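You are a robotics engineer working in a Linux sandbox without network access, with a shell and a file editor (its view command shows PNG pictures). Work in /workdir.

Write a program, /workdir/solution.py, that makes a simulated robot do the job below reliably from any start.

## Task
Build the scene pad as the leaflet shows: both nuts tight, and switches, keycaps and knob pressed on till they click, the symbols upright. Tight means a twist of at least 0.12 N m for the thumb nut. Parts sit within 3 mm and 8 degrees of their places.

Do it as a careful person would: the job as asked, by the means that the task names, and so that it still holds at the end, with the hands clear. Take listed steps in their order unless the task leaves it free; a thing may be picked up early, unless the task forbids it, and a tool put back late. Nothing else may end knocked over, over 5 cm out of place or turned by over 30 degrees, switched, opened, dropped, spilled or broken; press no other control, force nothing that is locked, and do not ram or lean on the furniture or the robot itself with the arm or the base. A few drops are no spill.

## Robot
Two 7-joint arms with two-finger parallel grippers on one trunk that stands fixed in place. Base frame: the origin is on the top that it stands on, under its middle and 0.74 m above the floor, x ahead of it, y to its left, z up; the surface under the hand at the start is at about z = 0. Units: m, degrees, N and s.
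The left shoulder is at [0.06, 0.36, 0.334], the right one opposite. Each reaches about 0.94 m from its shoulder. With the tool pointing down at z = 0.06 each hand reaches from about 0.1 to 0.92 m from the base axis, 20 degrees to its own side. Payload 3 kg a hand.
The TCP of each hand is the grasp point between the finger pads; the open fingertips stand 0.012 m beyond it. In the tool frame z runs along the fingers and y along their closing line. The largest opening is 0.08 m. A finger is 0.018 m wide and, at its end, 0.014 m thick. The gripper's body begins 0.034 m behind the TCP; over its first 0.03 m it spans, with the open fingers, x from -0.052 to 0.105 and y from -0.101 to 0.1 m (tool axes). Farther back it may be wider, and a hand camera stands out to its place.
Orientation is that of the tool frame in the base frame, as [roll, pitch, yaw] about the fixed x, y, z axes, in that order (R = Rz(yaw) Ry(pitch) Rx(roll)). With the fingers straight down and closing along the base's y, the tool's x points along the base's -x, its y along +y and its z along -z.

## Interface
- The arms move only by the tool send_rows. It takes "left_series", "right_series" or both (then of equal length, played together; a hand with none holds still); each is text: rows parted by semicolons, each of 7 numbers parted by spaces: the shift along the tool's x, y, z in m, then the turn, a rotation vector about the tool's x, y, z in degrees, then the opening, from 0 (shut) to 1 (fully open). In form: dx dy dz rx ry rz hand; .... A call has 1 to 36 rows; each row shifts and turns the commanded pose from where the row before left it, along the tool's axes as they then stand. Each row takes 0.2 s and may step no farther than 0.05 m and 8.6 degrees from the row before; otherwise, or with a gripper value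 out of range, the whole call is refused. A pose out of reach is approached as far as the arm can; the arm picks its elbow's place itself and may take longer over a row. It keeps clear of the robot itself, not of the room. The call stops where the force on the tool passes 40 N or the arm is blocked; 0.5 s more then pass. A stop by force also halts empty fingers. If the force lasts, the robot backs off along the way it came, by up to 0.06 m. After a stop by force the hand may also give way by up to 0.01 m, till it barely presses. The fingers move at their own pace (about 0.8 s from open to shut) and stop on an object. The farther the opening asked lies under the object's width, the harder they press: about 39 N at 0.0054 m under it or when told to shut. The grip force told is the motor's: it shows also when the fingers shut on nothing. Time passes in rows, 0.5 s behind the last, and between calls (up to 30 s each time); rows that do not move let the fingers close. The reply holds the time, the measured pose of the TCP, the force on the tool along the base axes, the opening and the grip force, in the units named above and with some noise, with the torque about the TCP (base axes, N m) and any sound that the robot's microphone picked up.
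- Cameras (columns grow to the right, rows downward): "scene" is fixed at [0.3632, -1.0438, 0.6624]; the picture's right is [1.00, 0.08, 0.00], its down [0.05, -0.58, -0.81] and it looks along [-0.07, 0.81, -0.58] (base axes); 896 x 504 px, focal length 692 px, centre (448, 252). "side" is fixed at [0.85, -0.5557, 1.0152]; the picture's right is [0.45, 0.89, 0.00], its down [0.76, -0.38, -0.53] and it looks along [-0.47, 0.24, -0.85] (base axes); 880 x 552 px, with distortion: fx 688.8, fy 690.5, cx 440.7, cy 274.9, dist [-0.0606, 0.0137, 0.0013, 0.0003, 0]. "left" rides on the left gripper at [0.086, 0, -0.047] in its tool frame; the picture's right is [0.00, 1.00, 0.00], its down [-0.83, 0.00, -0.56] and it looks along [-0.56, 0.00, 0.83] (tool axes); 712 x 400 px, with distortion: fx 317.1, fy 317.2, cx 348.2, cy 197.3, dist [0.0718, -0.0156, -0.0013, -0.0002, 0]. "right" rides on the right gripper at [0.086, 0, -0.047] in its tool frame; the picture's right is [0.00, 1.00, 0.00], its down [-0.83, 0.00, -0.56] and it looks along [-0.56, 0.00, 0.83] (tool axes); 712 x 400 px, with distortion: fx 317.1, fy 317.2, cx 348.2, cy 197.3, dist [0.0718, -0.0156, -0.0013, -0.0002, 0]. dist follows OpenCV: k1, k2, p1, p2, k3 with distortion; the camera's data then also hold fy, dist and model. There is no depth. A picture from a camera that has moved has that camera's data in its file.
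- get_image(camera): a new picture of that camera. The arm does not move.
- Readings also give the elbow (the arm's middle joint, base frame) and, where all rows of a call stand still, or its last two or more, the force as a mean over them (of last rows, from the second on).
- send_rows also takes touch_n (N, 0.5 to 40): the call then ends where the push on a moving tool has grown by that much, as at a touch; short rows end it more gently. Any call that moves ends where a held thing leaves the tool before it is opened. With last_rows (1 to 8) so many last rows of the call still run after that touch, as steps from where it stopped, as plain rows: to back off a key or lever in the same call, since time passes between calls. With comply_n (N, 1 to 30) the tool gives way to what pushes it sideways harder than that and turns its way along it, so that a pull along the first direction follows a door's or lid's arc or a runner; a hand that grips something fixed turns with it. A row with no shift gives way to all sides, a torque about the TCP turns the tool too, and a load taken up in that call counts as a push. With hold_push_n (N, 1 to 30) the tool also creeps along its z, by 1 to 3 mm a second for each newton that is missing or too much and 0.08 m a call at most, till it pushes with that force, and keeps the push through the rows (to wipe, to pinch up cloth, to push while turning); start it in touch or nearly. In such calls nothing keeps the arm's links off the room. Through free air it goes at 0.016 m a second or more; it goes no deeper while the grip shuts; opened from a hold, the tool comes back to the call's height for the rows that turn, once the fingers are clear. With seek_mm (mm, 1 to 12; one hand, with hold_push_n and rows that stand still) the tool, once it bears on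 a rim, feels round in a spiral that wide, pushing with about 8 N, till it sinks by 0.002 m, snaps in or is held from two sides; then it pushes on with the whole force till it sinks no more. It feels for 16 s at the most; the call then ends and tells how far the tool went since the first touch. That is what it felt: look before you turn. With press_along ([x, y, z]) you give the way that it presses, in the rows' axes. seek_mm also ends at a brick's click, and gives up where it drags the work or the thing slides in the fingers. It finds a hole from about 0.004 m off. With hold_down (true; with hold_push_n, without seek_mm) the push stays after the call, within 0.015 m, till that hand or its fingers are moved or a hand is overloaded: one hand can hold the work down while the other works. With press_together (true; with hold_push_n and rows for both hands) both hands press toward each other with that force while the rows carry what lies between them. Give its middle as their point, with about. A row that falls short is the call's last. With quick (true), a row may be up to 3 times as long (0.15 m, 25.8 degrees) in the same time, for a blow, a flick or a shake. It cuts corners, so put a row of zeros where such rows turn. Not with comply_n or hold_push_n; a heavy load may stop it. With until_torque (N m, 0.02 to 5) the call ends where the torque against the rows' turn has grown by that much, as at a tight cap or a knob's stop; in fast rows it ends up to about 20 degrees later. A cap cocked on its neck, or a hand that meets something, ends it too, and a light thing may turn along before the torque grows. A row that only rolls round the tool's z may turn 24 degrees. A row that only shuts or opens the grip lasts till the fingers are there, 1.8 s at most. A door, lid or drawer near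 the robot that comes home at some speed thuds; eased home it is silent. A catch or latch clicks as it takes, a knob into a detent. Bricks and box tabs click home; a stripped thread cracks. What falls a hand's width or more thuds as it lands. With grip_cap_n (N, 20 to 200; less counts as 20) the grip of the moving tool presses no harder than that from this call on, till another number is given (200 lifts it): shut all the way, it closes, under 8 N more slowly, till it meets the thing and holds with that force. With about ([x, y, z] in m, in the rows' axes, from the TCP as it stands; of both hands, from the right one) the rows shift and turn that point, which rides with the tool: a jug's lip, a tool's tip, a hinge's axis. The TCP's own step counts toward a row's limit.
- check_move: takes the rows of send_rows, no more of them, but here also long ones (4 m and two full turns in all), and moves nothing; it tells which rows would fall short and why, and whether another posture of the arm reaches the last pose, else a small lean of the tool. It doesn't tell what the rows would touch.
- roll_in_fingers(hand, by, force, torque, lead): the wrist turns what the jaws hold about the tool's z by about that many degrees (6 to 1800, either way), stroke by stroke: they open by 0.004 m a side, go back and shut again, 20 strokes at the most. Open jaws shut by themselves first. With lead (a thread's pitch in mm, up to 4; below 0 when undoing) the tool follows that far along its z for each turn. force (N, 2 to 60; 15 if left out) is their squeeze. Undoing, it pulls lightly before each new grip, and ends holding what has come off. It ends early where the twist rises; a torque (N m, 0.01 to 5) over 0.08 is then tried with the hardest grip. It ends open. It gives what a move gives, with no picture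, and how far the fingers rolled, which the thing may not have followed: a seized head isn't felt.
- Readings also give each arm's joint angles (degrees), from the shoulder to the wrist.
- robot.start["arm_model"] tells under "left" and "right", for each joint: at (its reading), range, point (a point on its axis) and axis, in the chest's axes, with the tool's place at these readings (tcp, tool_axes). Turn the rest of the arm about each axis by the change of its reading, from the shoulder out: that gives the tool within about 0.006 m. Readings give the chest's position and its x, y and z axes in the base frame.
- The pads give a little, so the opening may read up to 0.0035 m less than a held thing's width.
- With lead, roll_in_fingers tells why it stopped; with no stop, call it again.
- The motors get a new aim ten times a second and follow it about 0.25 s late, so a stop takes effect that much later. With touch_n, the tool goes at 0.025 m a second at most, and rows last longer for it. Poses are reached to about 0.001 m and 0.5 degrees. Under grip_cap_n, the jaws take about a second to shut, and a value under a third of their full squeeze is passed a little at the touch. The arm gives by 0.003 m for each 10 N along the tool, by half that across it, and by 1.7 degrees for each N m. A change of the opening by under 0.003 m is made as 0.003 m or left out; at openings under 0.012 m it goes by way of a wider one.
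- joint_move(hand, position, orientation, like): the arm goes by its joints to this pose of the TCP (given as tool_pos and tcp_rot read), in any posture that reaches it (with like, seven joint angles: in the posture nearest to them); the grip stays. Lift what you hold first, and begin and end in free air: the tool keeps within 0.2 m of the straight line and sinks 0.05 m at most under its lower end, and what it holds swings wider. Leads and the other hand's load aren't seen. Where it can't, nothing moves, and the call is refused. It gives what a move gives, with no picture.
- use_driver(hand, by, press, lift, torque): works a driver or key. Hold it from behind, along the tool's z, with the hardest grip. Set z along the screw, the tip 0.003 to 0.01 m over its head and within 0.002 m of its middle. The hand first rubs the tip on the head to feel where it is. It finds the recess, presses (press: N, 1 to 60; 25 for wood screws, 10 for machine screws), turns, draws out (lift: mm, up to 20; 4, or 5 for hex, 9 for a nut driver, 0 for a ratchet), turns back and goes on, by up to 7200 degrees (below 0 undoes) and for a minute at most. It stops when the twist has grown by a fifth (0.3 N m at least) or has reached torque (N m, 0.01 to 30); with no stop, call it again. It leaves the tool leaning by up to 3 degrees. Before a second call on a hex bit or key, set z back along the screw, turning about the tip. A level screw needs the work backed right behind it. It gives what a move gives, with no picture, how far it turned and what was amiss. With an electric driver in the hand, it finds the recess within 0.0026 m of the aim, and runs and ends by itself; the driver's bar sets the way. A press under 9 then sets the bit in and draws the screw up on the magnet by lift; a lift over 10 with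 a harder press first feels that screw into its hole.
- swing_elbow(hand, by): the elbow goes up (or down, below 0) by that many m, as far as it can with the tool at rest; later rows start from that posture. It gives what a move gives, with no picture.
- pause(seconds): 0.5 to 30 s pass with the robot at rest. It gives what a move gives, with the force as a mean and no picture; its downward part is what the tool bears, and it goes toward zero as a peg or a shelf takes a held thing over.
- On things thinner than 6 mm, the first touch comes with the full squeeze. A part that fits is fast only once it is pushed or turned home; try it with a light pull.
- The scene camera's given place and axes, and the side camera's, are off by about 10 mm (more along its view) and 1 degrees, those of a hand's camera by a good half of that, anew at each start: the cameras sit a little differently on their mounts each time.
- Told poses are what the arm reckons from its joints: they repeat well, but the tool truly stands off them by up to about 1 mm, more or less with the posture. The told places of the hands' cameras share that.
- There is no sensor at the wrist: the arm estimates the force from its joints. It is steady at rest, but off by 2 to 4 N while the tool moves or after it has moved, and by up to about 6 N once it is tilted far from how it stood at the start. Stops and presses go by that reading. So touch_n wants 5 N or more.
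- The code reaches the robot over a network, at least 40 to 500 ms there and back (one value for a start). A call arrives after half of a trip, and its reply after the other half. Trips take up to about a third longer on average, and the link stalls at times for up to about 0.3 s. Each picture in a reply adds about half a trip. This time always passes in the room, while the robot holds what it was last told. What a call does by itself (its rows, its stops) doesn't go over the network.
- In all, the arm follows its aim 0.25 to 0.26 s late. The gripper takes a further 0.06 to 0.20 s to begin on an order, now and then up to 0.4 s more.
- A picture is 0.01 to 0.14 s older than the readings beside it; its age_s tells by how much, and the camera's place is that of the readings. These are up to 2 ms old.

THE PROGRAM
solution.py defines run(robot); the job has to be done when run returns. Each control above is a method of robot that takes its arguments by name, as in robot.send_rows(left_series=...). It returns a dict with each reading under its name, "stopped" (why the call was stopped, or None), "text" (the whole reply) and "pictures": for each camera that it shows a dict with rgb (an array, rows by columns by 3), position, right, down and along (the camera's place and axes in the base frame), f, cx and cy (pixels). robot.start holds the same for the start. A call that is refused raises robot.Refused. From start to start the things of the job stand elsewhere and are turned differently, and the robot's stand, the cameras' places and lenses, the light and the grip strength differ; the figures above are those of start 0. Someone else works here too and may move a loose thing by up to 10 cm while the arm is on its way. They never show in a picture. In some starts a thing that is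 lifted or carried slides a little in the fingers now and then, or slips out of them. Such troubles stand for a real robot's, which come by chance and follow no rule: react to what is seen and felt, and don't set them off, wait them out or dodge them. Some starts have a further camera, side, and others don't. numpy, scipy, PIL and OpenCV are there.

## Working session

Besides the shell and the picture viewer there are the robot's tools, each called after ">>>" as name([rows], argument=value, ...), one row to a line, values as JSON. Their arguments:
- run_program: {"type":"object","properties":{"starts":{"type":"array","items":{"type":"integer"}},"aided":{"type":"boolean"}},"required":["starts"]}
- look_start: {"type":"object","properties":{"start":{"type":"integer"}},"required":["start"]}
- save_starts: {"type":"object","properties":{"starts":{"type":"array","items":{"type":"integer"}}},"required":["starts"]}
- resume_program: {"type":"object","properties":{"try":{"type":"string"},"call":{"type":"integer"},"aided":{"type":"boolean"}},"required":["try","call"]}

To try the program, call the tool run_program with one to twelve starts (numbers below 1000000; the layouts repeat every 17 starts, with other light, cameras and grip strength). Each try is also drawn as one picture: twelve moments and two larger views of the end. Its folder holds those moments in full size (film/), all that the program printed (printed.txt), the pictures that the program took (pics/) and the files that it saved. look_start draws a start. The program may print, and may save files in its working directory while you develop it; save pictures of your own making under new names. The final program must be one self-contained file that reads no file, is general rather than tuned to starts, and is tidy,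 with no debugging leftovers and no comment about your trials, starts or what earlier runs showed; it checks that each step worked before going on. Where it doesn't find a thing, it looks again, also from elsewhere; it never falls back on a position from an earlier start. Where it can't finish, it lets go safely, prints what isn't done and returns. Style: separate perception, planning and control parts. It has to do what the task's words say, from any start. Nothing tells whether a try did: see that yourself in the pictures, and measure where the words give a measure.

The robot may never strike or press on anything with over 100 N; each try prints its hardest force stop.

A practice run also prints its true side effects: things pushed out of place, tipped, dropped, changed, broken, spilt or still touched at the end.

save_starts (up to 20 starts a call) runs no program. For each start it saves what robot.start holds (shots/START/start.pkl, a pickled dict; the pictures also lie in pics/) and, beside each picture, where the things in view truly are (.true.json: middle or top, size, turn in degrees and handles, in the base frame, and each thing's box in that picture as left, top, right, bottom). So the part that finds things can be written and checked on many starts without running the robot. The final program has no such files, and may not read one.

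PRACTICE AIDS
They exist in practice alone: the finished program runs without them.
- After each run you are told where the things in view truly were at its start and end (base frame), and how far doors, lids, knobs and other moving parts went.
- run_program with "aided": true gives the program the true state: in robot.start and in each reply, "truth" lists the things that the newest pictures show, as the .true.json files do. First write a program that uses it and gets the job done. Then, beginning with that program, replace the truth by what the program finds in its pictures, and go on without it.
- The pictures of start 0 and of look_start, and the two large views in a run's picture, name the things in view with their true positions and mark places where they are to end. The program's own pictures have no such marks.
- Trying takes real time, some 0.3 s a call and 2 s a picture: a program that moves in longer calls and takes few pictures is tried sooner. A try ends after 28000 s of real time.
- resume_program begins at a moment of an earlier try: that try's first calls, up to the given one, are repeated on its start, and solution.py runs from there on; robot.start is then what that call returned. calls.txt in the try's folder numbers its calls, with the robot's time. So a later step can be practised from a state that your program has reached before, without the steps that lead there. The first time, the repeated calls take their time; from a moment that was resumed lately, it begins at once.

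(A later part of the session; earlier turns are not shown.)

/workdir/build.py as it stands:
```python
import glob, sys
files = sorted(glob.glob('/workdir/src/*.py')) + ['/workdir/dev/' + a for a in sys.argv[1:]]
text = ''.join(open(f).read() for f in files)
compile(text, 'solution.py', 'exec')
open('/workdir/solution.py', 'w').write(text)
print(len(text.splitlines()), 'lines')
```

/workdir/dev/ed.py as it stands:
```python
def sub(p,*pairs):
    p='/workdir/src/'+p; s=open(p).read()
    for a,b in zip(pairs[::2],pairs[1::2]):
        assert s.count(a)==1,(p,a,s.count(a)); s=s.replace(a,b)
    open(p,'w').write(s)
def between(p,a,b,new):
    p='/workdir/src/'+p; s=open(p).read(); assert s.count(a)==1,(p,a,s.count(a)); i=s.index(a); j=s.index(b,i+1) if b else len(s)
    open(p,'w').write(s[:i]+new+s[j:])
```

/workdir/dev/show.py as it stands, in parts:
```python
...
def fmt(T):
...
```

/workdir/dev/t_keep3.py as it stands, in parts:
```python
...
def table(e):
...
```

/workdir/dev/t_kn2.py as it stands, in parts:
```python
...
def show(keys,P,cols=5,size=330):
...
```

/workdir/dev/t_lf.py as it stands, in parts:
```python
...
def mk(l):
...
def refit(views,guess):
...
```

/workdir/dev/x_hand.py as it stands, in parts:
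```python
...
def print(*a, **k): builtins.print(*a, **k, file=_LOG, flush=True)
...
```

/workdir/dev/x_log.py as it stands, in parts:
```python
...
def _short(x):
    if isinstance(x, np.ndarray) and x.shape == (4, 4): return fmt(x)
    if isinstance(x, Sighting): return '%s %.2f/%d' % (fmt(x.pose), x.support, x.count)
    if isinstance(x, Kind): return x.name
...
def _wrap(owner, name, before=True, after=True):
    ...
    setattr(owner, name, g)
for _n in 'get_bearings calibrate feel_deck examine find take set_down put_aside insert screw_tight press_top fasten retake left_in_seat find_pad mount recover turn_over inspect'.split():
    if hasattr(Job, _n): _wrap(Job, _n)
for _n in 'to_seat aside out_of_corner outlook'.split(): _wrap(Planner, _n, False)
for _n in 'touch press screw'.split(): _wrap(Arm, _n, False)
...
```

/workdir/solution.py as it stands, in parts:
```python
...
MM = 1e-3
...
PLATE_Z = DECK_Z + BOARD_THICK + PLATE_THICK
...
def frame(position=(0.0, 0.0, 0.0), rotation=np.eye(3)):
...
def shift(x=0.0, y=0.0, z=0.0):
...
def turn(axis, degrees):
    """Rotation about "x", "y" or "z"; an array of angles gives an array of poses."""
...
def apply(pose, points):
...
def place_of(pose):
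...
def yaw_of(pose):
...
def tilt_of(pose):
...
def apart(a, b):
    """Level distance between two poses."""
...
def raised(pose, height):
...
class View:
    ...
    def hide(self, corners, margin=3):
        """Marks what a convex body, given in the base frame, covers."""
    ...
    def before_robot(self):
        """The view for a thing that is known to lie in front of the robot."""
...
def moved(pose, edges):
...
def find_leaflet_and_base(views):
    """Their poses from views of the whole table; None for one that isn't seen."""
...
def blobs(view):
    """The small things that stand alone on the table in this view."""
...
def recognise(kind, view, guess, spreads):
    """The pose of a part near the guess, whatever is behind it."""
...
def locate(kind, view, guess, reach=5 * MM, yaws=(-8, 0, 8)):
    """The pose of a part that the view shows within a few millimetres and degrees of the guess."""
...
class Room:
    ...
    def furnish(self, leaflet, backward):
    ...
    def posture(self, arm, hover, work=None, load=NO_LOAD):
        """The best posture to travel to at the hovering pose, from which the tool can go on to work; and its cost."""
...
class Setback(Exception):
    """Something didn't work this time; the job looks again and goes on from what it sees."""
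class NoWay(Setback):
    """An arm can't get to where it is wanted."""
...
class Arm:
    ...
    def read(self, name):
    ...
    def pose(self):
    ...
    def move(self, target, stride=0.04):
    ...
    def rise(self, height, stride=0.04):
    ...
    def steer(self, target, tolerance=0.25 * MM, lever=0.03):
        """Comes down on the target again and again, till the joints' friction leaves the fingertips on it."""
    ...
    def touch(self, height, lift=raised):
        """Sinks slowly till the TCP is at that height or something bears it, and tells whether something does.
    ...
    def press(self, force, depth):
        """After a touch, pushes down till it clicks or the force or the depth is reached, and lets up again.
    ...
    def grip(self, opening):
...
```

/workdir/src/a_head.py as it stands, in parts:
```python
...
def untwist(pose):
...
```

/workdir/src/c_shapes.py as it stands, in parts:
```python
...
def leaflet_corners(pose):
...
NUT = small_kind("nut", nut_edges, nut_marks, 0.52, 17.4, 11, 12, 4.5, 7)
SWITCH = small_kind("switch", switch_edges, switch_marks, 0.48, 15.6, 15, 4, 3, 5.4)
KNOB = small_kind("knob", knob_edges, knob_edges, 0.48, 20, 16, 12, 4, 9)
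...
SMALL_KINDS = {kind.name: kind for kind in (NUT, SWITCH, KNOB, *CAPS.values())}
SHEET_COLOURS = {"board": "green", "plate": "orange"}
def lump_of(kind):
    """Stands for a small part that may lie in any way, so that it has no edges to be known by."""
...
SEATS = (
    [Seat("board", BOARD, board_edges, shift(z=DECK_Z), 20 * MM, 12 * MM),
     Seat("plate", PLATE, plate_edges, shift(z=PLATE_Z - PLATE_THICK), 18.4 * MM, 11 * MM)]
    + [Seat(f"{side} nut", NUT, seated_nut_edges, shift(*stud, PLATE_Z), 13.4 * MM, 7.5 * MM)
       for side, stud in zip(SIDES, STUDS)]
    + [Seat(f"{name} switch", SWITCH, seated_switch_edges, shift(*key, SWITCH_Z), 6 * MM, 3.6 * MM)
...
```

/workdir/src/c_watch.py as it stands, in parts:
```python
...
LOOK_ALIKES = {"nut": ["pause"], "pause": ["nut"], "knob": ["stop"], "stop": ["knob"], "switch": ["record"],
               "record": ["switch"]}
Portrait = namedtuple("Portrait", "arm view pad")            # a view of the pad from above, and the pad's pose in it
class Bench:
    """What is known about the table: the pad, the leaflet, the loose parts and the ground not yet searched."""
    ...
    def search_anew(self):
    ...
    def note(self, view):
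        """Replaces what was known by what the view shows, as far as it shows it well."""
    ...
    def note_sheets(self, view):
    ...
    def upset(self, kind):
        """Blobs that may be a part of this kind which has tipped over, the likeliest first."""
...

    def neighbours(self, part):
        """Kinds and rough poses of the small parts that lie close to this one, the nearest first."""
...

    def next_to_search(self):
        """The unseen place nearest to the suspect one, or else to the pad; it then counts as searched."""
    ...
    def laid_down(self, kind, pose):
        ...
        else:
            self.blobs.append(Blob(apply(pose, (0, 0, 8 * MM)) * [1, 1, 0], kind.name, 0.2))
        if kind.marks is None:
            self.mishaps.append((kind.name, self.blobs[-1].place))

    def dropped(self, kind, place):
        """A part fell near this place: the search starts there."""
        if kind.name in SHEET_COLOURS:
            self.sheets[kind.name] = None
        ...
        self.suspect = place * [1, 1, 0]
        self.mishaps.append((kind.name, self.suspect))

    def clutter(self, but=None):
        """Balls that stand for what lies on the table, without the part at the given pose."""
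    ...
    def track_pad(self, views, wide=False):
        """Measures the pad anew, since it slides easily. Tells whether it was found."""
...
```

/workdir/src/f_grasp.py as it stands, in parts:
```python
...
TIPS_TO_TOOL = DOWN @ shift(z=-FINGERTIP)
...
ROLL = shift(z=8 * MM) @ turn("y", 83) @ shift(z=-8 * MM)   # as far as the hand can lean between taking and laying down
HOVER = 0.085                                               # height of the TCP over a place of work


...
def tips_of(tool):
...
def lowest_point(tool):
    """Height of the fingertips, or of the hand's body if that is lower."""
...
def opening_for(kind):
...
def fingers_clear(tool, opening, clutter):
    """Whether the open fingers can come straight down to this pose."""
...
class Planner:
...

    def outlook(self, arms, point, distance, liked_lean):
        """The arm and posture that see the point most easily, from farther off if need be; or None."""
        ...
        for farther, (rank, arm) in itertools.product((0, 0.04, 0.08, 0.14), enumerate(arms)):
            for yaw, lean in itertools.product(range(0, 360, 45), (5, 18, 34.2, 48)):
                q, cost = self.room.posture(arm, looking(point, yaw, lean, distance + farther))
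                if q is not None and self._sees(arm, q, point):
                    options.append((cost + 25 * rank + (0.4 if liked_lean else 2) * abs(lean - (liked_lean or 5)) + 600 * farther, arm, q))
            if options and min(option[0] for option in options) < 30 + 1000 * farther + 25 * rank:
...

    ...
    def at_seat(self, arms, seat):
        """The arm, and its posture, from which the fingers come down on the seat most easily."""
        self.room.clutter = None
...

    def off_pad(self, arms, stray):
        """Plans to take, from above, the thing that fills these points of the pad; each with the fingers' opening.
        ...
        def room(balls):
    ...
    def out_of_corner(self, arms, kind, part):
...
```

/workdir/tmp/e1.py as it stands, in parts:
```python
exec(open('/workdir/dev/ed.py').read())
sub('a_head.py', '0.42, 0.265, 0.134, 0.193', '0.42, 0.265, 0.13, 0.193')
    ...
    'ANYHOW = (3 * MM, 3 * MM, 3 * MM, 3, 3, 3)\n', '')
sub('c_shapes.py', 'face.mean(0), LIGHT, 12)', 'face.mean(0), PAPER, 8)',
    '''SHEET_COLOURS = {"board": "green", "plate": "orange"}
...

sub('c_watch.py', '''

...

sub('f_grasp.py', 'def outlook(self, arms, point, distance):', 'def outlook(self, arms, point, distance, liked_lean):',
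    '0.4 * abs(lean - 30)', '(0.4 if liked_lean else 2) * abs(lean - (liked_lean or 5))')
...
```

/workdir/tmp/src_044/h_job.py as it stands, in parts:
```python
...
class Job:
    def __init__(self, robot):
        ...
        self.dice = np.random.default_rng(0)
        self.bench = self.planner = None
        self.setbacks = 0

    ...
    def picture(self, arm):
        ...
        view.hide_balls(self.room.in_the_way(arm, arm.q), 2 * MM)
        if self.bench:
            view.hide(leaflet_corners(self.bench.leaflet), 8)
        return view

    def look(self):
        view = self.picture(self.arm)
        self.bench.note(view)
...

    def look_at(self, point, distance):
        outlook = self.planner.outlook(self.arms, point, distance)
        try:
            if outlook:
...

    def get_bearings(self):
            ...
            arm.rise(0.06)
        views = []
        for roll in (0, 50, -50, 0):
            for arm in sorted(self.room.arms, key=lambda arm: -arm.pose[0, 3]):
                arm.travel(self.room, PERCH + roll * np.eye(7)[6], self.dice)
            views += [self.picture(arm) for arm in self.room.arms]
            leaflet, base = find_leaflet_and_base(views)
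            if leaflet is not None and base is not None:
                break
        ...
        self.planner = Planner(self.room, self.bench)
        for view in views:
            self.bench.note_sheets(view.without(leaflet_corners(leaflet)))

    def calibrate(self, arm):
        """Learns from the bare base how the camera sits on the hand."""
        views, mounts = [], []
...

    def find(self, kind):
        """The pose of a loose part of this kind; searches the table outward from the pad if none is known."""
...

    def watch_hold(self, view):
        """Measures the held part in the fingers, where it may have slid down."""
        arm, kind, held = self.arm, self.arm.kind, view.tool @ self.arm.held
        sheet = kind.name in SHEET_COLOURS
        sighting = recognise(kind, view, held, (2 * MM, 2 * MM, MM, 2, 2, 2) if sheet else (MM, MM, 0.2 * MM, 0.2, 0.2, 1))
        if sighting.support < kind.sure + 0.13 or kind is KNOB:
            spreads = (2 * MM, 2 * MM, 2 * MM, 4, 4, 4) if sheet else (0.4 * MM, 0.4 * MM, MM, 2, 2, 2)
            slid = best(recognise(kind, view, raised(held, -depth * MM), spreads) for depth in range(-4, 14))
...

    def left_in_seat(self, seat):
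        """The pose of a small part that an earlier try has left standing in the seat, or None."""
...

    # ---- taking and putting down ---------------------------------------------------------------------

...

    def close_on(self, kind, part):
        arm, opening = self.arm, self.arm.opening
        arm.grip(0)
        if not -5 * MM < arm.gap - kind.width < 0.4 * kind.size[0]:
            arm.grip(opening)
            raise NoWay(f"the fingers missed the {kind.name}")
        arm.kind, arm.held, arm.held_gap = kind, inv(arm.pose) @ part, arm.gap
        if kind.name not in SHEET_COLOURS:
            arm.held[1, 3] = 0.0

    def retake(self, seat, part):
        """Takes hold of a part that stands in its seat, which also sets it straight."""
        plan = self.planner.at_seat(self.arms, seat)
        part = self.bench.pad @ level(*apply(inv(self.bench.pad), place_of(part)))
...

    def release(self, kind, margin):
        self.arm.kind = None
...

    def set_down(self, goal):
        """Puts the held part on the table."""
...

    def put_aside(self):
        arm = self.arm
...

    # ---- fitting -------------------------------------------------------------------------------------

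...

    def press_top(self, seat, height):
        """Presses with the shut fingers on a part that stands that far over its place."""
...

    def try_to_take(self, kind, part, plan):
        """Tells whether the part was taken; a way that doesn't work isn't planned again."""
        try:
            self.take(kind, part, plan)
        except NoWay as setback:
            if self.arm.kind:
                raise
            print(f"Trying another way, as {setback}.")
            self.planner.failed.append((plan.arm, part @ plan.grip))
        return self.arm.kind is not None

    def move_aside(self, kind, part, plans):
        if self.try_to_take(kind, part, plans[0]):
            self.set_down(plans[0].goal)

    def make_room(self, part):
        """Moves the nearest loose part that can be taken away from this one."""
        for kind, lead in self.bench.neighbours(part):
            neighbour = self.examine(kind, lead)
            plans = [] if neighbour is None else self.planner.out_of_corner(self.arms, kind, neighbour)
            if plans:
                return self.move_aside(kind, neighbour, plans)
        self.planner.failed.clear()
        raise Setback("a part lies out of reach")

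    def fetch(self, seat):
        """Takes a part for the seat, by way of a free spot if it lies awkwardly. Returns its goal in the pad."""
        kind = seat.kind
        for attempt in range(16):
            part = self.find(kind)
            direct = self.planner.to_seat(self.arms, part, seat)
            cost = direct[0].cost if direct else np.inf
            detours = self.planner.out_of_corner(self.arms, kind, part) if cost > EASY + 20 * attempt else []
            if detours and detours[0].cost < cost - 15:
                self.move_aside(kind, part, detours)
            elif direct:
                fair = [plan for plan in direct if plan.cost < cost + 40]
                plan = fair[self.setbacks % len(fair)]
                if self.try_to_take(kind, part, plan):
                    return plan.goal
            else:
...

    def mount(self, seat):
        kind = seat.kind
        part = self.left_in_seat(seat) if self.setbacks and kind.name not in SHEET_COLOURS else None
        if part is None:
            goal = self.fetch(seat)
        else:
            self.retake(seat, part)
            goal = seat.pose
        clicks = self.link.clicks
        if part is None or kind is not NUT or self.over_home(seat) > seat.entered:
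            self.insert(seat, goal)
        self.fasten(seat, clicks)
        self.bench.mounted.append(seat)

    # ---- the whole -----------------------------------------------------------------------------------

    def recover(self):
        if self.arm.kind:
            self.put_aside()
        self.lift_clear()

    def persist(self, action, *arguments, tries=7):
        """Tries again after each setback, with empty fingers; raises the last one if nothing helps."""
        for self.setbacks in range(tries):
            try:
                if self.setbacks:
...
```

```bash
cd /workdir && cat > tmp/e2.py <<'EOF'
exec(open('/workdir/dev/ed.py').read())
sub('c_shapes.py', 'switch_marks, 0.48,', 'switch_marks, 0.58,')
sub('f_grasp.py',
"HOVER = 0.085                                               # height of the TCP over a place of work\n",
"HOVER = 0.085                                               # height of the TCP over a place of work\n"
"ANY_WAY = {5: 10, 18: 5, 34.2: 2, 48: 7}                    # leans of a camera from the vertical, with their costs\n"
"FROM_ABOVE = {5: 0, 18: 26, 34.2: 60}\n",
"def outlook(self, arms, point, distance, liked_lean):", "def outlook(self, arms, point, distance, leans):",
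"itertools.product(range(0, 360, 45), (5, 18, 34.2, 48)):", "itertools.product(range(0, 360, 45), leans):",
"(0.4 if liked_lean else 2) * abs(lean - (liked_lean or 5))", "leans[lean]",
'''        """The arm, and its posture, from which the fingers come down on the seat most easily."""''',
'''        """The arm and the tool pose with which the fingertips come down most easily on the top of a part in its seat."""''')
sub('c_watch.py',
'''        if kind.marks is None:
            self.mishaps.append((kind.name, self.blobs[-1].place))
''', '''        if kind.marks is None:
            self.disturbed(kind, place_of(pose))

    def disturbed(self, kind, place):
        self.mishaps.append((kind.name, place * [1, 1, 0]))
''',
'''        self.mishaps.append((kind.name, self.suspect))
''', '''        self.disturbed(kind, place)
''')
sub('h_job.py',
'''        self.bench = self.planner = None
''', '''        self.survey = []                                    # the first views of the table, each with its arm
        self.bench = self.planner = self.portrait = None
''',
"view.hide(leaflet_corners(self.bench.leaflet), 8)", "view.hide(leaflet_corners(self.bench.leaflet), 5)",
'''    def look_at(self, point, distance):
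        outlook = self.planner.outlook(self.arms, point, distance)
''', '''    def look_at(self, point, distance, leans=ANY_WAY):
        outlook = self.planner.outlook(self.arms, point, distance, leans)
''',
'''        views = []
        for roll in (0, 50, -50, 0):
''', '''        for roll in (0, 50, -50, 0):
''',
'''            views += [self.picture(arm) for arm in self.room.arms]
            leaflet, base = find_leaflet_and_base(views)
''', '''            self.survey += [(arm, self.picture(arm)) for arm in self.room.arms]
            leaflet, base = find_leaflet_and_base([view for _, view in self.survey])
''',
'''        for view in views:
            self.bench.note_sheets(''', '''        for _, view in self.survey:
            self.bench.note_sheets(''',
'''        for view in views:
            view.fix = arm.camera_fix
            self.bench.note(view)
        self.calibrated.append(arm)
''', '''        for view in views + [view for owner, view in self.survey if owner is arm]:
            view.fix = arm.camera_fix
        self.bench.leaflet = fit_leaflet([view for _, view in self.survey], self.bench.leaflet)
        self.room.furnish(self.bench.leaflet, self.bench.pad[:3, 1])
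        for view in views:
            self.bench.note(view)
        self.calibrated.append(arm)
''')
between('h_job.py', '    def find(self, kind):', '    def watch_hold(self, view):', '''    def search(self, kind):
        """The pose of a loose part of this kind, or None; looks outward from the pad if none is known."""
        doubted = []
        while True:
            leads = [lead for lead in self.bench.leads(kind, unlikely=not len(self.bench.unseen))
                     if all(apart(lead, other) > 0.015 for other in doubted)]
            if leads:
                part = self.examine(kind, leads[0])
                if part is not None:
                    return part
                doubted.append(leads[0])
            elif len(self.bench.unseen):
                self.look_at(self.bench.next_to_search(), 0.32)
            else:
                return None

    def find(self, kind):
        for _ in range(2):
            part = self.search(kind)
            for blob in self.bench.upset(kind)[:3] if kind.name in SMALL_KINDS else []:
                part = self.set_upright(kind, blob) if part is None else part
            if part is not None:
                return part
            self.bench.search_anew()
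        raise Setback(f"no {kind.name} was found")

    def see_again(self, kind, part):
        view = self.look()
        if kind.marks is None:
            return part
        sighting = locate(kind, view.before_robot(), part)
        if sighting.support < 0.85 * kind.sure:
            raise Setback(f"the {kind.name} isn't where it was")
        return sighting.pose

''')
sub('h_job.py',
'''        sheet = kind.name in SHEET_COLOURS
        sighting = recognise(''', '''        sheet = kind.name in SHEET_COLOURS
        if kind.marks is None or not sheet and tilt_of(arm.held) > 8:    # there is no telling from such a view
            return
        sighting = recognise(''')
between('h_job.py', '    def left_in_seat(self, seat):', '    # ---- taking and putting down', '''    def portray_pad(self):
        """Keeps a view of the pad, against which a part that falls on it will show."""
        view = self.look_at(apply(self.bench.pad, (0, 0, PLATE_Z)), 0.25, FROM_ABOVE)
        self.portrait = Portrait(self.arm, view, self.bench.pad) if view and self.bench.track_pad([view]) else None

    def find_stray(self):
        """Points of the pad's frame that fill a thing which wasn't there in the portrait; or None."""
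        arm, old_view, old_pad = self.portrait
        for _ in range(3):
            pad = self.bench.pad
            q, _ = self.room.posture(arm, pad @ inv(old_pad) @ old_view.tool)
            if q is None:
                break
            self.go(arm, q)
            view = self.look()
            if not self.bench.track_pad([view]):
                self.find_pad()
            elif apart(pad, self.bench.pad) < 5 * MM:
                return self.bench.stray(self.portrait, view)

''')
between('h_job.py', '    def close_on(self, kind, part):', '    def release(self, kind, margin):', '''    def close_on(self, kind, part):
        arm, opening = self.arm, self.arm.opening
        arm.grip(0)
        least = 8 * MM if kind.marks is None else kind.width - 5 * MM
        if not least < arm.gap < min(kind.width + 0.4 * kind.size[0], opening - MM):
            arm.grip(opening)
            raise NoWay(f"the fingers missed the {kind.name}")
        arm.kind, arm.held, arm.held_gap = kind, inv(arm.pose) @ part, arm.gap
        self.link.clicked = False
        if kind.name not in SHEET_COLOURS:
            arm.held[1, 3] = 0.0

''')
between('h_job.py', '    def set_down(self, goal):', '    def put_aside(self):', '''    def touch_down(self):
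        self.arm.touch(self.arm.pose[2, 3] - lowest_point(self.arm.pose) - 4 * MM)

    def set_down(self, goal):
        """Puts the held part on the table."""
        arm, kind = self.arm, self.arm.kind
        self.go_over(arm, kind, goal @ inv(arm.held))
        self.look()
        tool = goal @ inv(arm.held)
        if not fingers_clear(tool, opening_for(kind), self.bench.clutter()):
            raise Setback("the free spot is taken")
        arm.move(raised(tool, 0.025), 0.02)
        self.touch_down()
        excess = (arm.pose @ arm.held)[2, 3] - goal[2, 3]
        part = raised(arm.pose @ arm.held, -excess)
        arm.held = inv(arm.pose) @ part
        if excess > (0.016 if kind.name in SHEET_COLOURS else 0.008):
            self.bench.laid_down(KNOB, part)                # the part that is most easily overlooked
            raise Setback("the spot isn't bare table")
        self.release(kind, 0.012)
        self.bench.laid_down(kind, part)
        self.lift_clear()

''')
sub('h_job.py',
'''    # ---- fitting ----''', '''    def try_to_take(self, kind, part, plan):
        """Tells whether the part was taken; a way that doesn't work isn't planned again."""
        try:
            self.take(kind, part, plan)
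        except NoWay as setback:
            if self.arm.kind:
                raise
            print(f"Trying another way, as {setback}.")
            self.planner.failed.append((plan.arm, part @ plan.grip))
            self.bench.disturbed(kind, place_of(part))
        return self.arm.kind is not None

    def move_aside(self, kind, part, plan):
        """Tells whether the part was moved."""
        taken = self.try_to_take(kind, part, plan)
        if taken:
            self.set_down(plan.goal)
        return taken

    def make_room(self, part):
        """Moves the nearest loose part that can be taken away from this one."""
        for kind, lead in self.bench.neighbours(part):
            neighbour = self.examine(kind, lead)
            plans = [] if neighbour is None else self.planner.out_of_corner(self.arms, kind, neighbour)
            if plans:
                return self.move_aside(kind, neighbour, plans[0])
        self.planner.failed.clear()
        raise Setback("a part lies out of reach")

    def set_upright(self, kind, blob):
        """Rolls a thing from face to face till it is recognised. Returns its pose if it is of this kind."""
        lump, part, rolls = lump_of(kind), frame(blob.place), None
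        for _ in range(12):
            for name in dict.fromkeys([kind.name, blob.name, *LOOK_ALIKES.get(blob.name, [])]):
                found = self.examine(SMALL_KINDS[name], part)
                if found is not None:
                    return found if name == kind.name else None
            part = self.bench.nearest_blob(part)
            if part is None:
                return None
            plans = [] if rolls is None else self.planner.rolls(self.arms, lump, part)
            shifts = [] if plans else self.planner.out_of_corner(self.arms, lump, part)
            if plans and self.move_aside(lump, part, plans[0]):
                part, rolls = plans[0].goal @ inv(ROLL) @ turn("z", 90 * (-1) ** rolls), rolls + 1
            elif shifts and self.move_aside(lump, part, shifts[0]):    # the fingers have also turned it square to them
                part, rolls = shifts[0].goal, rolls or 0

    def pluck(self, kind, stray, attempt):
        """Takes what lies astray on the pad to a free spot."""
        options = self.planner.off_pad(self.arms, stray)
        if not options:
            raise Setback("what lies on the pad can't be reached")
        plan, opening = options[4 * attempt % len(options)]
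        arm, tool = plan.arm, self.bench.pad @ plan.grip
        self.go_over(arm, kind, tool)
        arm.grip(opening)
        arm.steer(raised(tool, 0.05 - tips_of(tool)[2]), 0.6 * MM)
        arm.touch(tool[2, 3])
        self.close_on(lump_of(kind), raised(arm.pose @ inv(TIPS_TO_TOOL), -6 * MM))
        arm.rise(0.016, 4 * MM)
        self.put_aside()

    # ---- fitting ----''')
between('h_job.py', '    def press_top(self, seat, height):', '    def fetch(self, seat):', '''    def touch_top(self, seat, height):
        """Feels with the shut fingers for the top of a part that stands in its seat, at most that far over its place."""
        arm, top = self.planner.at_seat([self.arm], seat)
        top = raised(top, arm.table_z + height - self.bench.pad[2, 3])
        if apart(arm.pose, top) > 0.01:
            self.go_over(arm, seat.kind, top)
        else:
            top = top @ turn("z", round(yaw_of(inv(top) @ arm.pose) / 180) * 180)
            arm.rise(top[2, 3] + 0.01 - arm.pose[2, 3], 5 * MM)
        arm.grip(0)
        arm.steer(raised(top, 0.007), 0.5 * MM)
        arm.touch(top[2, 3] - height - 3 * MM)
        arm.held = inv(TIPS_TO_TOOL) @ shift(z=-seat.kind.size[2])

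    def press_home(self, seat):
        """Presses the part till it clicks: gently in the fingers, where it would slide, and then from above."""
        arm, height = self.arm, self.over_home(seat)
        if arm.kind:
            if seat.kind is not SWITCH:
                arm.press(24, height + MM)
            self.release(seat.kind, ROW_MARGIN)
            if not self.link.clicked:
                self.touch_top(seat, height)
        if not self.link.clicked:
            arm.press(37, 0.012)
        if not self.link.clicked:
            raise Setback(f"the {seat.label} didn't click")

    def fasten(self, seat):
        """Makes the part that stands in its seat fast, and lets go of it."""
        if seat.kind.name in SHEET_COLOURS:
            self.arm.press(9, 0.02)
            if self.over_home(seat) > 2.2 * MM:
                raise Setback(f"the {seat.label} doesn't lie flat")
            self.release(seat.kind, 0.012)
        elif seat.kind is NUT:
            try:
                self.screw_tight(seat)
            finally:
                self.release(NUT, ROW_MARGIN)
        else:
            self.press_home(seat)

    def clear_pad(self, seat):
        """Takes off what has fallen on the pad. Tells whether the part is found standing in its seat instead."""
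        for attempt in range(6):
            stray = self.find_stray()
            if stray is None:
                return False
            if not attempt and norm(stray.mean(0)[:2] - seat.pose[:2, 3]) < 5 * MM:
                self.touch_top(seat, seat.entry + 3 * MM)
                if -1.5 * MM < self.over_home(seat) < seat.entered and self.setbacks % 3:
                    return True
            else:
                with suppress(NoWay):
                    self.pluck(seat.kind, stray, attempt + self.setbacks - 1)
                self.recover()
        raise Setback("a part lies astray on the pad")

''')
sub('h_job.py', "self.move_aside(kind, part, detours)", "self.move_aside(kind, part, detours[0])")
between('h_job.py', '    def mount(self, seat):', '    def persist(', '''    def mount(self, seat):
        if seat.kind.name in SMALL_KINDS and not self.setbacks:
            self.portray_pad()
        if not (self.setbacks and self.portrait and self.clear_pad(seat)):
            self.insert(seat, self.fetch(seat))
        self.fasten(seat)
        self.bench.mounted.append(seat)

    # ---- the whole -----------------------------------------------------------------------------------

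    def recover(self):
        """Empties the fingers; a part that has clicked home stays there."""
        if self.arm.kind and self.link.clicked:
            self.release(self.arm.kind, ROW_MARGIN)
        elif self.arm.kind:
            self.put_aside()
        self.lift_clear()

    def let_go(self):
        """Lowers what couldn't be put aside onto whatever is under it."""
        if self.arm.kind:
            self.touch_down()
            self.release(self.arm.kind, 0.012)

''')
sub('h_job.py', "def persist(self, action, *arguments, tries=7):", "def persist(self, action, *arguments, tries=10):",
'''        if self.bench:
            with suppress(Setback):
                self.persist(self.recover, tries=3)
            with suppress(Setback):
                self.persist(self.park, tries=3)
''', '''        for action in (self.recover, self.let_go, self.park) if self.bench else ():
            with suppress(Setback):
                self.persist(action, tries=3)
''')
sub('c_watch.py', '''    def neighbours(self, part):''', '''    def nearest_blob(self, pose):
        """The pose, moved to where the nearest blob is seen; None if there is none close to it."""
        places = [blob.place for blob in self.blobs if apart(frame(blob.place), pose) < 0.035]
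        return min((frame(place, pose[:3, :3]) for place in places), key=partial(apart, pose), default=None)

    def neighbours(self, part):''')
s = open('/workdir/dev/x_log.py').read()
s = s.replace("'get_bearings calibrate feel_deck examine find take set_down put_aside insert screw_tight press_top fasten retake left_in_seat find_pad mount recover turn_over inspect'", "'get_bearings calibrate feel_deck examine find take set_down put_aside insert screw_tight touch_top fasten find_pad mount recover set_upright pluck clear_pad portray_pad find_stray let_go'")
s = s.replace("'to_seat aside out_of_corner outlook'", "'to_seat aside out_of_corner outlook rolls off_pad'")
s = s.replace("    if isinstance(x, Sighting)", "    if isinstance(x, np.ndarray) and x.ndim == 2 and x.shape[1] == 3: return '%d points at %s +- %s' % (len(x), np.round(x.mean(0) * 1e3, 1), np.round(x.std(0) * 1e3, 1))\n    if isinstance(x, Sighting)")
s += '''
_stray = Bench.stray; STRAYS = []
def _strayed(self, portrait, view):
    STRAYS.append(dict(old=portrait.view.number, new=view.number, old_pad=portrait.pad, pad=self.pad, mounted=[s.label for s in self.mounted], hidden=(portrait.view.hidden, view.hidden)))
    pickle.dump(STRAYS, open('strays.pkl', 'wb'))
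    r = _stray(self, portrait, view); note('  STRAY', portrait.view.number, view.number, _short(r)); return r
Bench.stray = _strayed
_fit_leaflet = fit_leaflet
def fit_leaflet(views, guess):
    r = _fit_leaflet(views, guess); note('  LEAFLET', fmt(r), 'from', fmt(guess)); return r
'''
open('/workdir/dev/x_log.py', 'w').write(s)
EOF
python tmp/e2.py && python build.py show.py x_log.py && python -m pyflakes solution.py 2>/dev/null | head; cat dev/t_lf3.py dev/mk_lf.py dev/lib.py dev/v.py dev/show.py
```

```text
2452 lines
src=open('/workdir/dev/t_lf.py').read(); sys_argv=__import__('sys').argv; sys_argv[1:]=["(1,0.3,-0.9)"]
exec(src[:src.index('ims=[]')].replace('np.arange(-8,8.1,1)','np.arange(-14,14.1,1)'))
LEAFLET_LEAN=0.13
f=lambda a,b: np.round(untwist(inv(a)@b)[[0,1,5]]*[1e3,1e3,1]).astype(int)
for name,guess,L,keep in D:
    V=[mk(l) for l in keep]; S=[v for v,l in zip(V,keep) if l['survey']]
    ref=refit(V,refit(S,L)[1].pose)[1].pose
    U=[mk(dict(l,fix=np.eye(4))) for l in keep if l['survey']]
    u=refit(U,guess)[1].pose; c=refit(S,u)[1].pose
    print(name[4:],'stencil',f(ref,guess),'old',f(ref,L),'uncal',f(ref,u),'cal',f(ref,c))
exec(open('/workdir/dev/lib.py').read())
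import re
out=[]
for run in sorted(glob.glob('/workdir/runs/04[1-4]_start*')):
    name=run.split('/')[-1]
    if not glob.glob(run+'/log00.pkl'): continue
    F=pickle.load(open(run+'/fits.pkl','rb')); lf=[f for f in F if 'leaflet' in f['shape']]
    if not lf: continue
    R=[l for f in sorted(glob.glob(run+'/log0[01].pkl')) for l in pickle.load(open(f,'rb'))]
    fixes={}
    for l in R:
        if not np.allclose(l['fix'],np.eye(4)): fixes[l['side']]=l['fix']
    L=lf[-1]['pose']; keep=[]
    for k,l in enumerate(R):
        l=dict(l); l['fix']=fixes.get(l['side'],np.eye(4)); l['k']=k
        if k in lf[-1]['views']: l['survey']=True; keep.append(l); continue
        if l['pic']['position'][2]<0.18: continue
        pic=dict(l['pic']); pic['rgb']=np.zeros((400,712,3),np.uint8); v=View(pic,l['fix'])
        e=moved(inv(v.camera)@L,leaflet_edges(None))
        l['count']=in_picture(v,e)[0].sum(); l['survey']=False
        if l['count']>22: keep.append(l)
    keep=[l for l in keep if l['survey']]+sorted([l for l in keep if not l['survey']],key=lambda l:-l['count'])[:4]
    out.append((name,lf[-1]['guess'],L,keep)); print(name,len(keep),sorted(fixes),end='; ')
pickle.dump(out,open('/workdir/tmp/lf.pkl','wb'))
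"""exec's the source modules into one namespace for offline work"""
import glob, pickle, sys, time
for _f in sorted(glob.glob('/workdir/src/*.py')) + ['/workdir/dev/show.py']:
    exec(compile(open(_f).read(), _f, 'exec'))
np.set_printoptions(precision=3, suppress=True, linewidth=170)
def raw(run): return [l for f in sorted(glob.glob(f'/workdir/runs/{run}/log*.pkl')) for l in pickle.load(open(f, 'rb'))]
def load(run, only=None):
    out = []
    for k, l in enumerate(raw(run)):
        if only is not None and k not in only:
            out.append(None); continue
        pic = dict(l['pic'])
        if pic['rgb'].ndim < 3: pic['rgb'] = cv2.imdecode(pic['rgb'], 1)
        v = View(pic, l['fix']); v.tool = v.told @ inv(MOUNT); v.info = l; v.side = l.get('side') or l.get('hand')
        for finger in finger_corners(l['gap']): v.hide(apply(v.tool, finger))
        if 'readings' in l:
            class A: pass
            v.arms = []
            for s in SIDES:
                a = A(); a.side = s; a.chain = Chain(s, RANGES); a.q = np.array(l['readings'][s + '_joint angles']); v.arms.append(a)
        out.append(v)
    return out
RANGES = [[-164, 164], [-99, 99], [-164, 164], [6, 174], [-164, 164], [-33, 179], [-209, 119]]
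exec(open('/workdir/dev/lib.py').read())
V=load(sys.argv[1]); ims=[]
for n in map(int,sys.argv[2:]):
    im=V[n].rgb.astype(np.uint8).copy(); cv2.putText(im,str(n),(5,20),0,0.7,(255,255,0),2); ims.append(im)
    T=V[n].info.get('truth')
contact_sheet(ims,'/workdir/tmp/v.png',2)


def overlay(v, pose, shape, scale=4, pad=15, box=None):
    T = inv(v.camera) @ pose
    e = moved(T, shape(place_of(inv(T))))
    shown, uv, n = in_picture(v, e)
    h, w = v.rgb.shape[:2]
    if not len(uv): return v.rgb.astype(np.uint8)
    a = np.clip(uv.min(0) - pad, 0, [w - 2, h - 2]).astype(int); b = np.clip(uv.max(0) + pad, 2, [w, h]).astype(int)
    if box: a, b = np.array(box[:2]), np.array(box[2:])
    im = cv2.resize(v.rgb[a[1]:b[1], a[0]:b[0]], None, fx=scale, fy=scale, interpolation=cv2.INTER_CUBIC).clip(0, 255).astype(np.uint8)
    off, g = trace(v, uv, n, e.hue[shown], 1.5)
    for p, o, s in zip((uv - a + 0.5) * scale - 0.5, off, g):
        cv2.circle(im, tuple(np.round(p).astype(int)), 1, (0, 255, 255) if s > FAINT and abs(o) < 0.6 else (255, 0, 255), -1)
    return im


def contact_sheet(ims, name, cols=4):
    h = max(i.shape[0] for i in ims); w = max(i.shape[1] for i in ims)
    W = np.zeros((h * ((len(ims) + cols - 1) // cols), w * cols, 3), np.uint8)
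    for j, i in enumerate(ims): W[j // cols * h:j // cols * h + i.shape[0], j % cols * w:j % cols * w + i.shape[1]] = i
    cv2.imwrite(name, W[..., ::-1])


def rectified(v, T, x0, x1, y0, y1, res, step):
    X, Y = np.meshgrid(np.arange(x0, x1, res), np.arange(y1, y0, -res))
    im = v.sample(v.project(apply(T, np.stack([X, Y, 0 * X], -1)))).astype(np.uint8)
    if step:
        o = im.copy()
        for x in np.arange(np.ceil(x0 / step) * step, x1, step):
            u = int(round((x - x0) / res)); cv2.line(o, (u, 0), (u, im.shape[0]), (0, 255, 255), 1); cv2.putText(im, '%d' % round(x * 1e3), (u + 1, 10), 0, 0.33, (255, 255, 0))
        for y in np.arange(np.ceil(y0 / step) * step, y1, step):
            u = int(round((y1 - y) / res)); cv2.line(o, (0, u), (im.shape[1], u), (0, 255, 255), 1); cv2.putText(im, '%d' % round(y * 1e3), (1, u - 1), 0, 0.33, (255, 255, 0))
        im = cv2.addWeighted(im, 0.75, o, 0.25, 0)
    return im


def fmt(T):
    r = Rotation.from_matrix(T[:3, :3]).as_euler('xyz', degrees=True)
    return '[%.2f %.2f %.2f | %.2f %.2f %.2f]' % (*T[:3, 3] * 1e3, *r)
```

```bash
cd /workdir && cat > tmp/e3.py <<'EOF'
exec(open('/workdir/dev/ed.py').read())
sub('h_job.py', '''        view = self.look_at(apply(self.bench.pad, (0, 0, PLATE_Z)), 0.25, FROM_ABOVE)
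        self.portrait = Portrait(self.arm, view, self.bench.pad) if view and self.bench.track_pad([view]) else None
''', '''        self.portrait = None
        view = self.look_at(apply(self.bench.pad, (0, 0, PLATE_Z)), 0.25, FROM_ABOVE)
        if view and self.bench.track_pad([view]):
            self.portrait = Portrait(self.arm, view, self.bench.pad)
''')
EOF
python tmp/e3.py; cat > dev/t_lf4.py <<'EOF'
src=open('/workdir/dev/t_lf.py').read(); sys_argv=__import__('sys').argv; sys_argv[1:]=["(1,0.3,-0.9)"]
exec(src[:src.index('ims=[]')].replace('np.arange(-8,8.1,1)','np.arange(-14,14.1,1)'))
LEAFLET_LEAN=0.13
f=lambda a,b: np.round(untwist(inv(a)@b)[[0,1,5]]*[1e3,1e3,1]).astype(int)
for name,guess,L,keep in D:
    V=[mk(l) for l in keep]; S=[v for v,l in zip(V,keep) if l['survey']]
    ref=refit(V,refit(S,L)[1].pose)[1].pose
    U=[mk(dict(l,fix=np.eye(4))) for l in keep if l['survey']]
    t=time.time(); u=fit_leaflet(U,guess); t=time.time()-t; c=fit_leaflet(S,u)
    print(name[4:],'stencil',f(ref,guess),'old',f(ref,L),'uncal',f(ref,u),'cal',f(ref,c),'%.1fs'%t)
EOF
head -20 dev/t_lf.py; python dev/t_lf4.py
```

```text
exec(open('/workdir/dev/lib.py').read())
D=pickle.load(open('/workdir/tmp/lf.pkl','rb'))
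def mk(l):
    pic=dict(l['pic']); pic['rgb']=cv2.imdecode(pic['rgb'],1)
    v=View(pic,l['fix']); v.tool=v.told@inv(MOUNT)
    for f in finger_corners(l['gap']): v.hide(apply(v.tool,f))
    class A: pass
    bs=[MAST_BALLS]
    for s in SIDES:
        c=Chain(s,RANGES); q=np.array(l['readings'][s+'_joint angles'])
        bs+=[c.foot, c.balls(q)[0][:FIRST_BALL[6]] if s==l['side'] else c.balls(q)[0]]
    v.hide_balls(np.concatenate(bs),2*MM); return v
PAPER=np.array(eval(sys.argv[1]))
def edges(eye):
    face = leaflet_corners(np.eye(4))[[0, 3, 5, 2]]
    return strokes(face, np.roll(face, -1, 0), face.mean(0), PAPER, 8)
def refit(views,guess):
    offsets=ground((0,0),0.045,2.5*MM).reshape(-1,3); found=[]
    for yaw in np.arange(-8,8.1,1):
        pose=guess@turn('z',yaw)
start12 stencil [ -5 -10   0] old [-2 -5  0] uncal [ 0 -2  1] cal [ 2 -4  1] 1.0s
start14 stencil [-3 -8 -3] old [7 3 0] uncal [11  3  0] cal [-1 -3  0] 1.0s
start18 stencil [ 22 -16  -7] old [14  5 -8] uncal [-4 -2  2] cal [ 2 -6  1] 0.9s
start19 stencil [ 14 -24   8] old [ 2 -9  0] uncal [ 0 -9  1] cal [ 2 -3  1] 0.9s
start20 stencil [ -9 -13  -2] old [ 2 -6  1] uncal [ 2 -6  0] cal [2 2 0] 1.0s
start22 stencil [ -6 -24  -2] old [ 2 -7  0] uncal [ 0 -6 -1] cal [-2 -2 -1] 0.9s
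start23 stencil [-10 -29   4] old [  4 -12   1] uncal [  7 -11   2] cal [ 0 -3  1] 0.9s
start24 stencil [-16 -25  -4] old [-1 -2  0] uncal [-5 -3 -2] cal [ 0 -6 -1] 1.0s
start25 stencil [17 -5  3] old [3 4 0] uncal [0 6 0] cal [ 0 -5  0] 1.1s
start26 stencil [ -3 -16  -2] old [  5 -11   2] uncal [  2 -11   1] cal [ 1 -3  0] 1.0s
start29 stencil [ 7 -4 -1] old [ 9 12  1] uncal [ 6 11  0] cal [-1  3 -1] 1.1s
start30 stencil [  0 -10  -3] old [13  2  0] uncal [17  0  0] cal [ 1 -3  1] 0.8s
start31 stencil [-15 -18  -2] old [-2 -3  1] uncal [-3  0  1] cal [ 0 -5  0] 1.0s
start32 stencil [ 15 -12   4] old [0 4 0] uncal [0 5 0] cal [0 0 0] 1.0s
start33 stencil [ -4 -26   1] old [16  0  1] uncal [20  0  2] cal [-2 -1  1] 0.9s
start34 stencil [-11  -1  -3] old [ 8  7 -1] uncal [10 21 -1] cal [ 3 -3  3] 1.0s
start35 stencil [ 23 -14  -8] old [14  8 -8] uncal [-6  9  0] cal [ 2 -4  0] 0.9s
start36 stencil [ 10 -26   2] old [  1 -26  -2] uncal [ 1 -5  1] cal [ 1 -5  0] 0.9s
start37 stencil [ -4 -15  -2] old [-1 -1 -2] uncal [4 2 0] cal [-2 -5 -1] 1.1s
start38 stencil [-4 -3  0] old [10  1  0] uncal [12  0  0] cal [-4 -3  0] 0.8s
```

```bash
cd /workdir && cat > dev/q5.py <<'EOF'

for _n in 'try_to_take move_aside make_room'.split(): _wrap(Job, _n)
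_insert5 = Job.insert
SABOTAGED = set()
def _sabotage(self, seat, goal):
    if seat.label in SABOTAGED or (seat.kind.name in SHEET_COLOURS and not SHEETS_TOO):
        return _insert5(self, seat, goal)
    SABOTAGED.add(seat.label)
    rng = np.random.default_rng(int(abs(self.bench.leaflet[0, 3]) * 1e5) + len(self.bench.mounted))
    mode = rng.choice(['hover', 'low', 'random', 'in'], p=[0.3, 0.25, 0.35, 0.1]); arm = self.arm
    tool = self.bench.pad @ goal @ inv(arm.held)
    if mode == 'in':
        _insert5(self, seat, goal)
    else:
        if mode == 'random': tool = frame(self.bench.pad[:3, :3] @ (np.r_[rng.uniform(-0.085, 0.085), rng.uniform(-0.04, 0.04), 0] - seat.pose[:3, 3] * [1, 1, 0])) @ tool
        self.go_over(arm, seat.kind, tool)
        if mode == 'low': arm.move(raised(tool, seat.entry + 0.012), 0.02)
    kind = arm.kind; self.release(kind, 0.006)
    print('SABOTAGE', seat.label, mode); note('SABOTAGE', seat.label, mode)
    raise Dropped(kind, place_of(arm.pose))
Job.insert = _sabotage
SHEETS_TOO = False
def _build(self):
    self.get_bearings()
    for arm in self.room.arms:
        with suppress(Setback): self.persist(self.calibrate, arm, tries=3)
    for seat in SEATS:
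        try: self.persist(self.mount, seat, tries=5)
        except Setback:
            print('FAILED', seat.label); raise
Job.build = _build
EOF
python build.py show.py x_log.py q5.py
```

```text
2485 lines
```

>>> run_program(starts=[30])

```text
start 30: the program ran to its end; ended at 4559 s after 2309 calls; force stops 0; side effects: none; picture: runs/045_start30/film.png
truly, at the start (base frame, m): scene pad board middle [0.11, -0.182, 0.012], turned -2.0 degrees; switch plate middle [0.422, -0.027, 0.015], turned -78.0 degrees; thumb nut middle [0.229, -0.507, 0.006], turned -152.0 degrees; thumb nut middle [0.174, -0.014, 0.006], turned 46.0 degrees; key switch middle [0.185, -0.475, 0.008], turned -19.0 degrees; key switch middle [0.295, -0.446, 0.008], turned -136.0 degrees; key switch middle [0.111, -0.593, 0.008], turned -4.0 degrees; key switch middle [0.319, -0.557, 0.008], turned -91.0 degrees; key switch middle [0.238, -0.378, 0.008], turned 152.0 degrees; key switch middle [0.349, -0.253, 0.008], turned 74.0 degrees; record keycap middle [0.397, -0.329, 0.005], turned -166.0 degrees; play keycap middle [0.232, -0.122, 0.005], turned -113.0 degrees; pause keycap middle [0.208, -0.259, 0.005], turned -162.0 degrees; stop keycap middle [0.435, -0.19, 0.005], turned 55.0 degrees; plus keycap middle [0.345, -0.445, 0.005], turned 11.0 degrees; minus keycap middle [0.413, -0.26, 0.005], turned 78.0 degrees
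truly, at the end (base frame, m): scene pad board middle [0.277, -0.251, 0.024], turned -95.0 degrees; switch plate middle [0.277, -0.251, 0.018], turned -95.0 degrees; thumb nut middle [0.283, -0.321, 0.026], turned 142.0 degrees; thumb nut middle [0.294, -0.181, 0.026], turned -11.0 degrees; key switch middle [0.294, -0.258, 0.023], turned 175.0 degrees; key switch middle [0.296, -0.234, 0.023], turned -95.0 degrees; key switch middle [0.1, -0.787, 0.007], turned 172.0 degrees; key switch middle [0.331, -0.012, 0.007], turned -154.0 degrees; key switch middle [0.297, -0.21, 0.023], turned -4.0 degrees; key switch middle [0.159, -0.404, 0.007], turned 153.0 degrees; record keycap middle [0.397, -0.329, 0.005], turned -166.0 degrees; play keycap middle [0.232, -0.122, 0.005], turned -113.0 degrees; pause keycap middle [0.167, -0.288, 0.005], turned -77.0 degrees; stop keycap middle [0.435, -0.19, 0.005], turned 55.0 degrees; plus keycap middle [0.393, -0.525, 0.005], turned 11.0 degrees; minus keycap middle [0.413, -0.26, 0.005], turned 78.0 degrees
Setback: the left hand was stopped on its way.
Setback: the plate slipped out of the fingers.
Setback: the left hand was stopped on its way.
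Setback: the left hand was stopped on its way.
SABOTAGE left nut random
Setback: the nut slipped out of the fingers.
SABOTAGE right nut random
Setback: the nut slipped out of the fingers.
SABOTAGE record switch random
Setback: the switch slipped out of the fingers.
Setback: the switch slipped out of the fingers.
SABOTAGE play switch in
Setback: the switch slipped out of the fingers.
SABOTAGE pause switch random
Setback: the switch slipped out of the fingers.
Setback: the switch slipped out of the fingers.
Setback: the switch slipped out of the fingers.
Setback: the switch slipped out of the fingers.
Setback: no switch was found.
Setback: no switch was found.
Setback: no switch was found.
Setback: no switch was found.
Setback: no switch was found.
FAILED stop switch
Giving up: no switch was found.
Not done: stop switch, plus switch, minus switch, record cap, play cap, pause cap, stop cap, plus cap, minus cap, knob.
```

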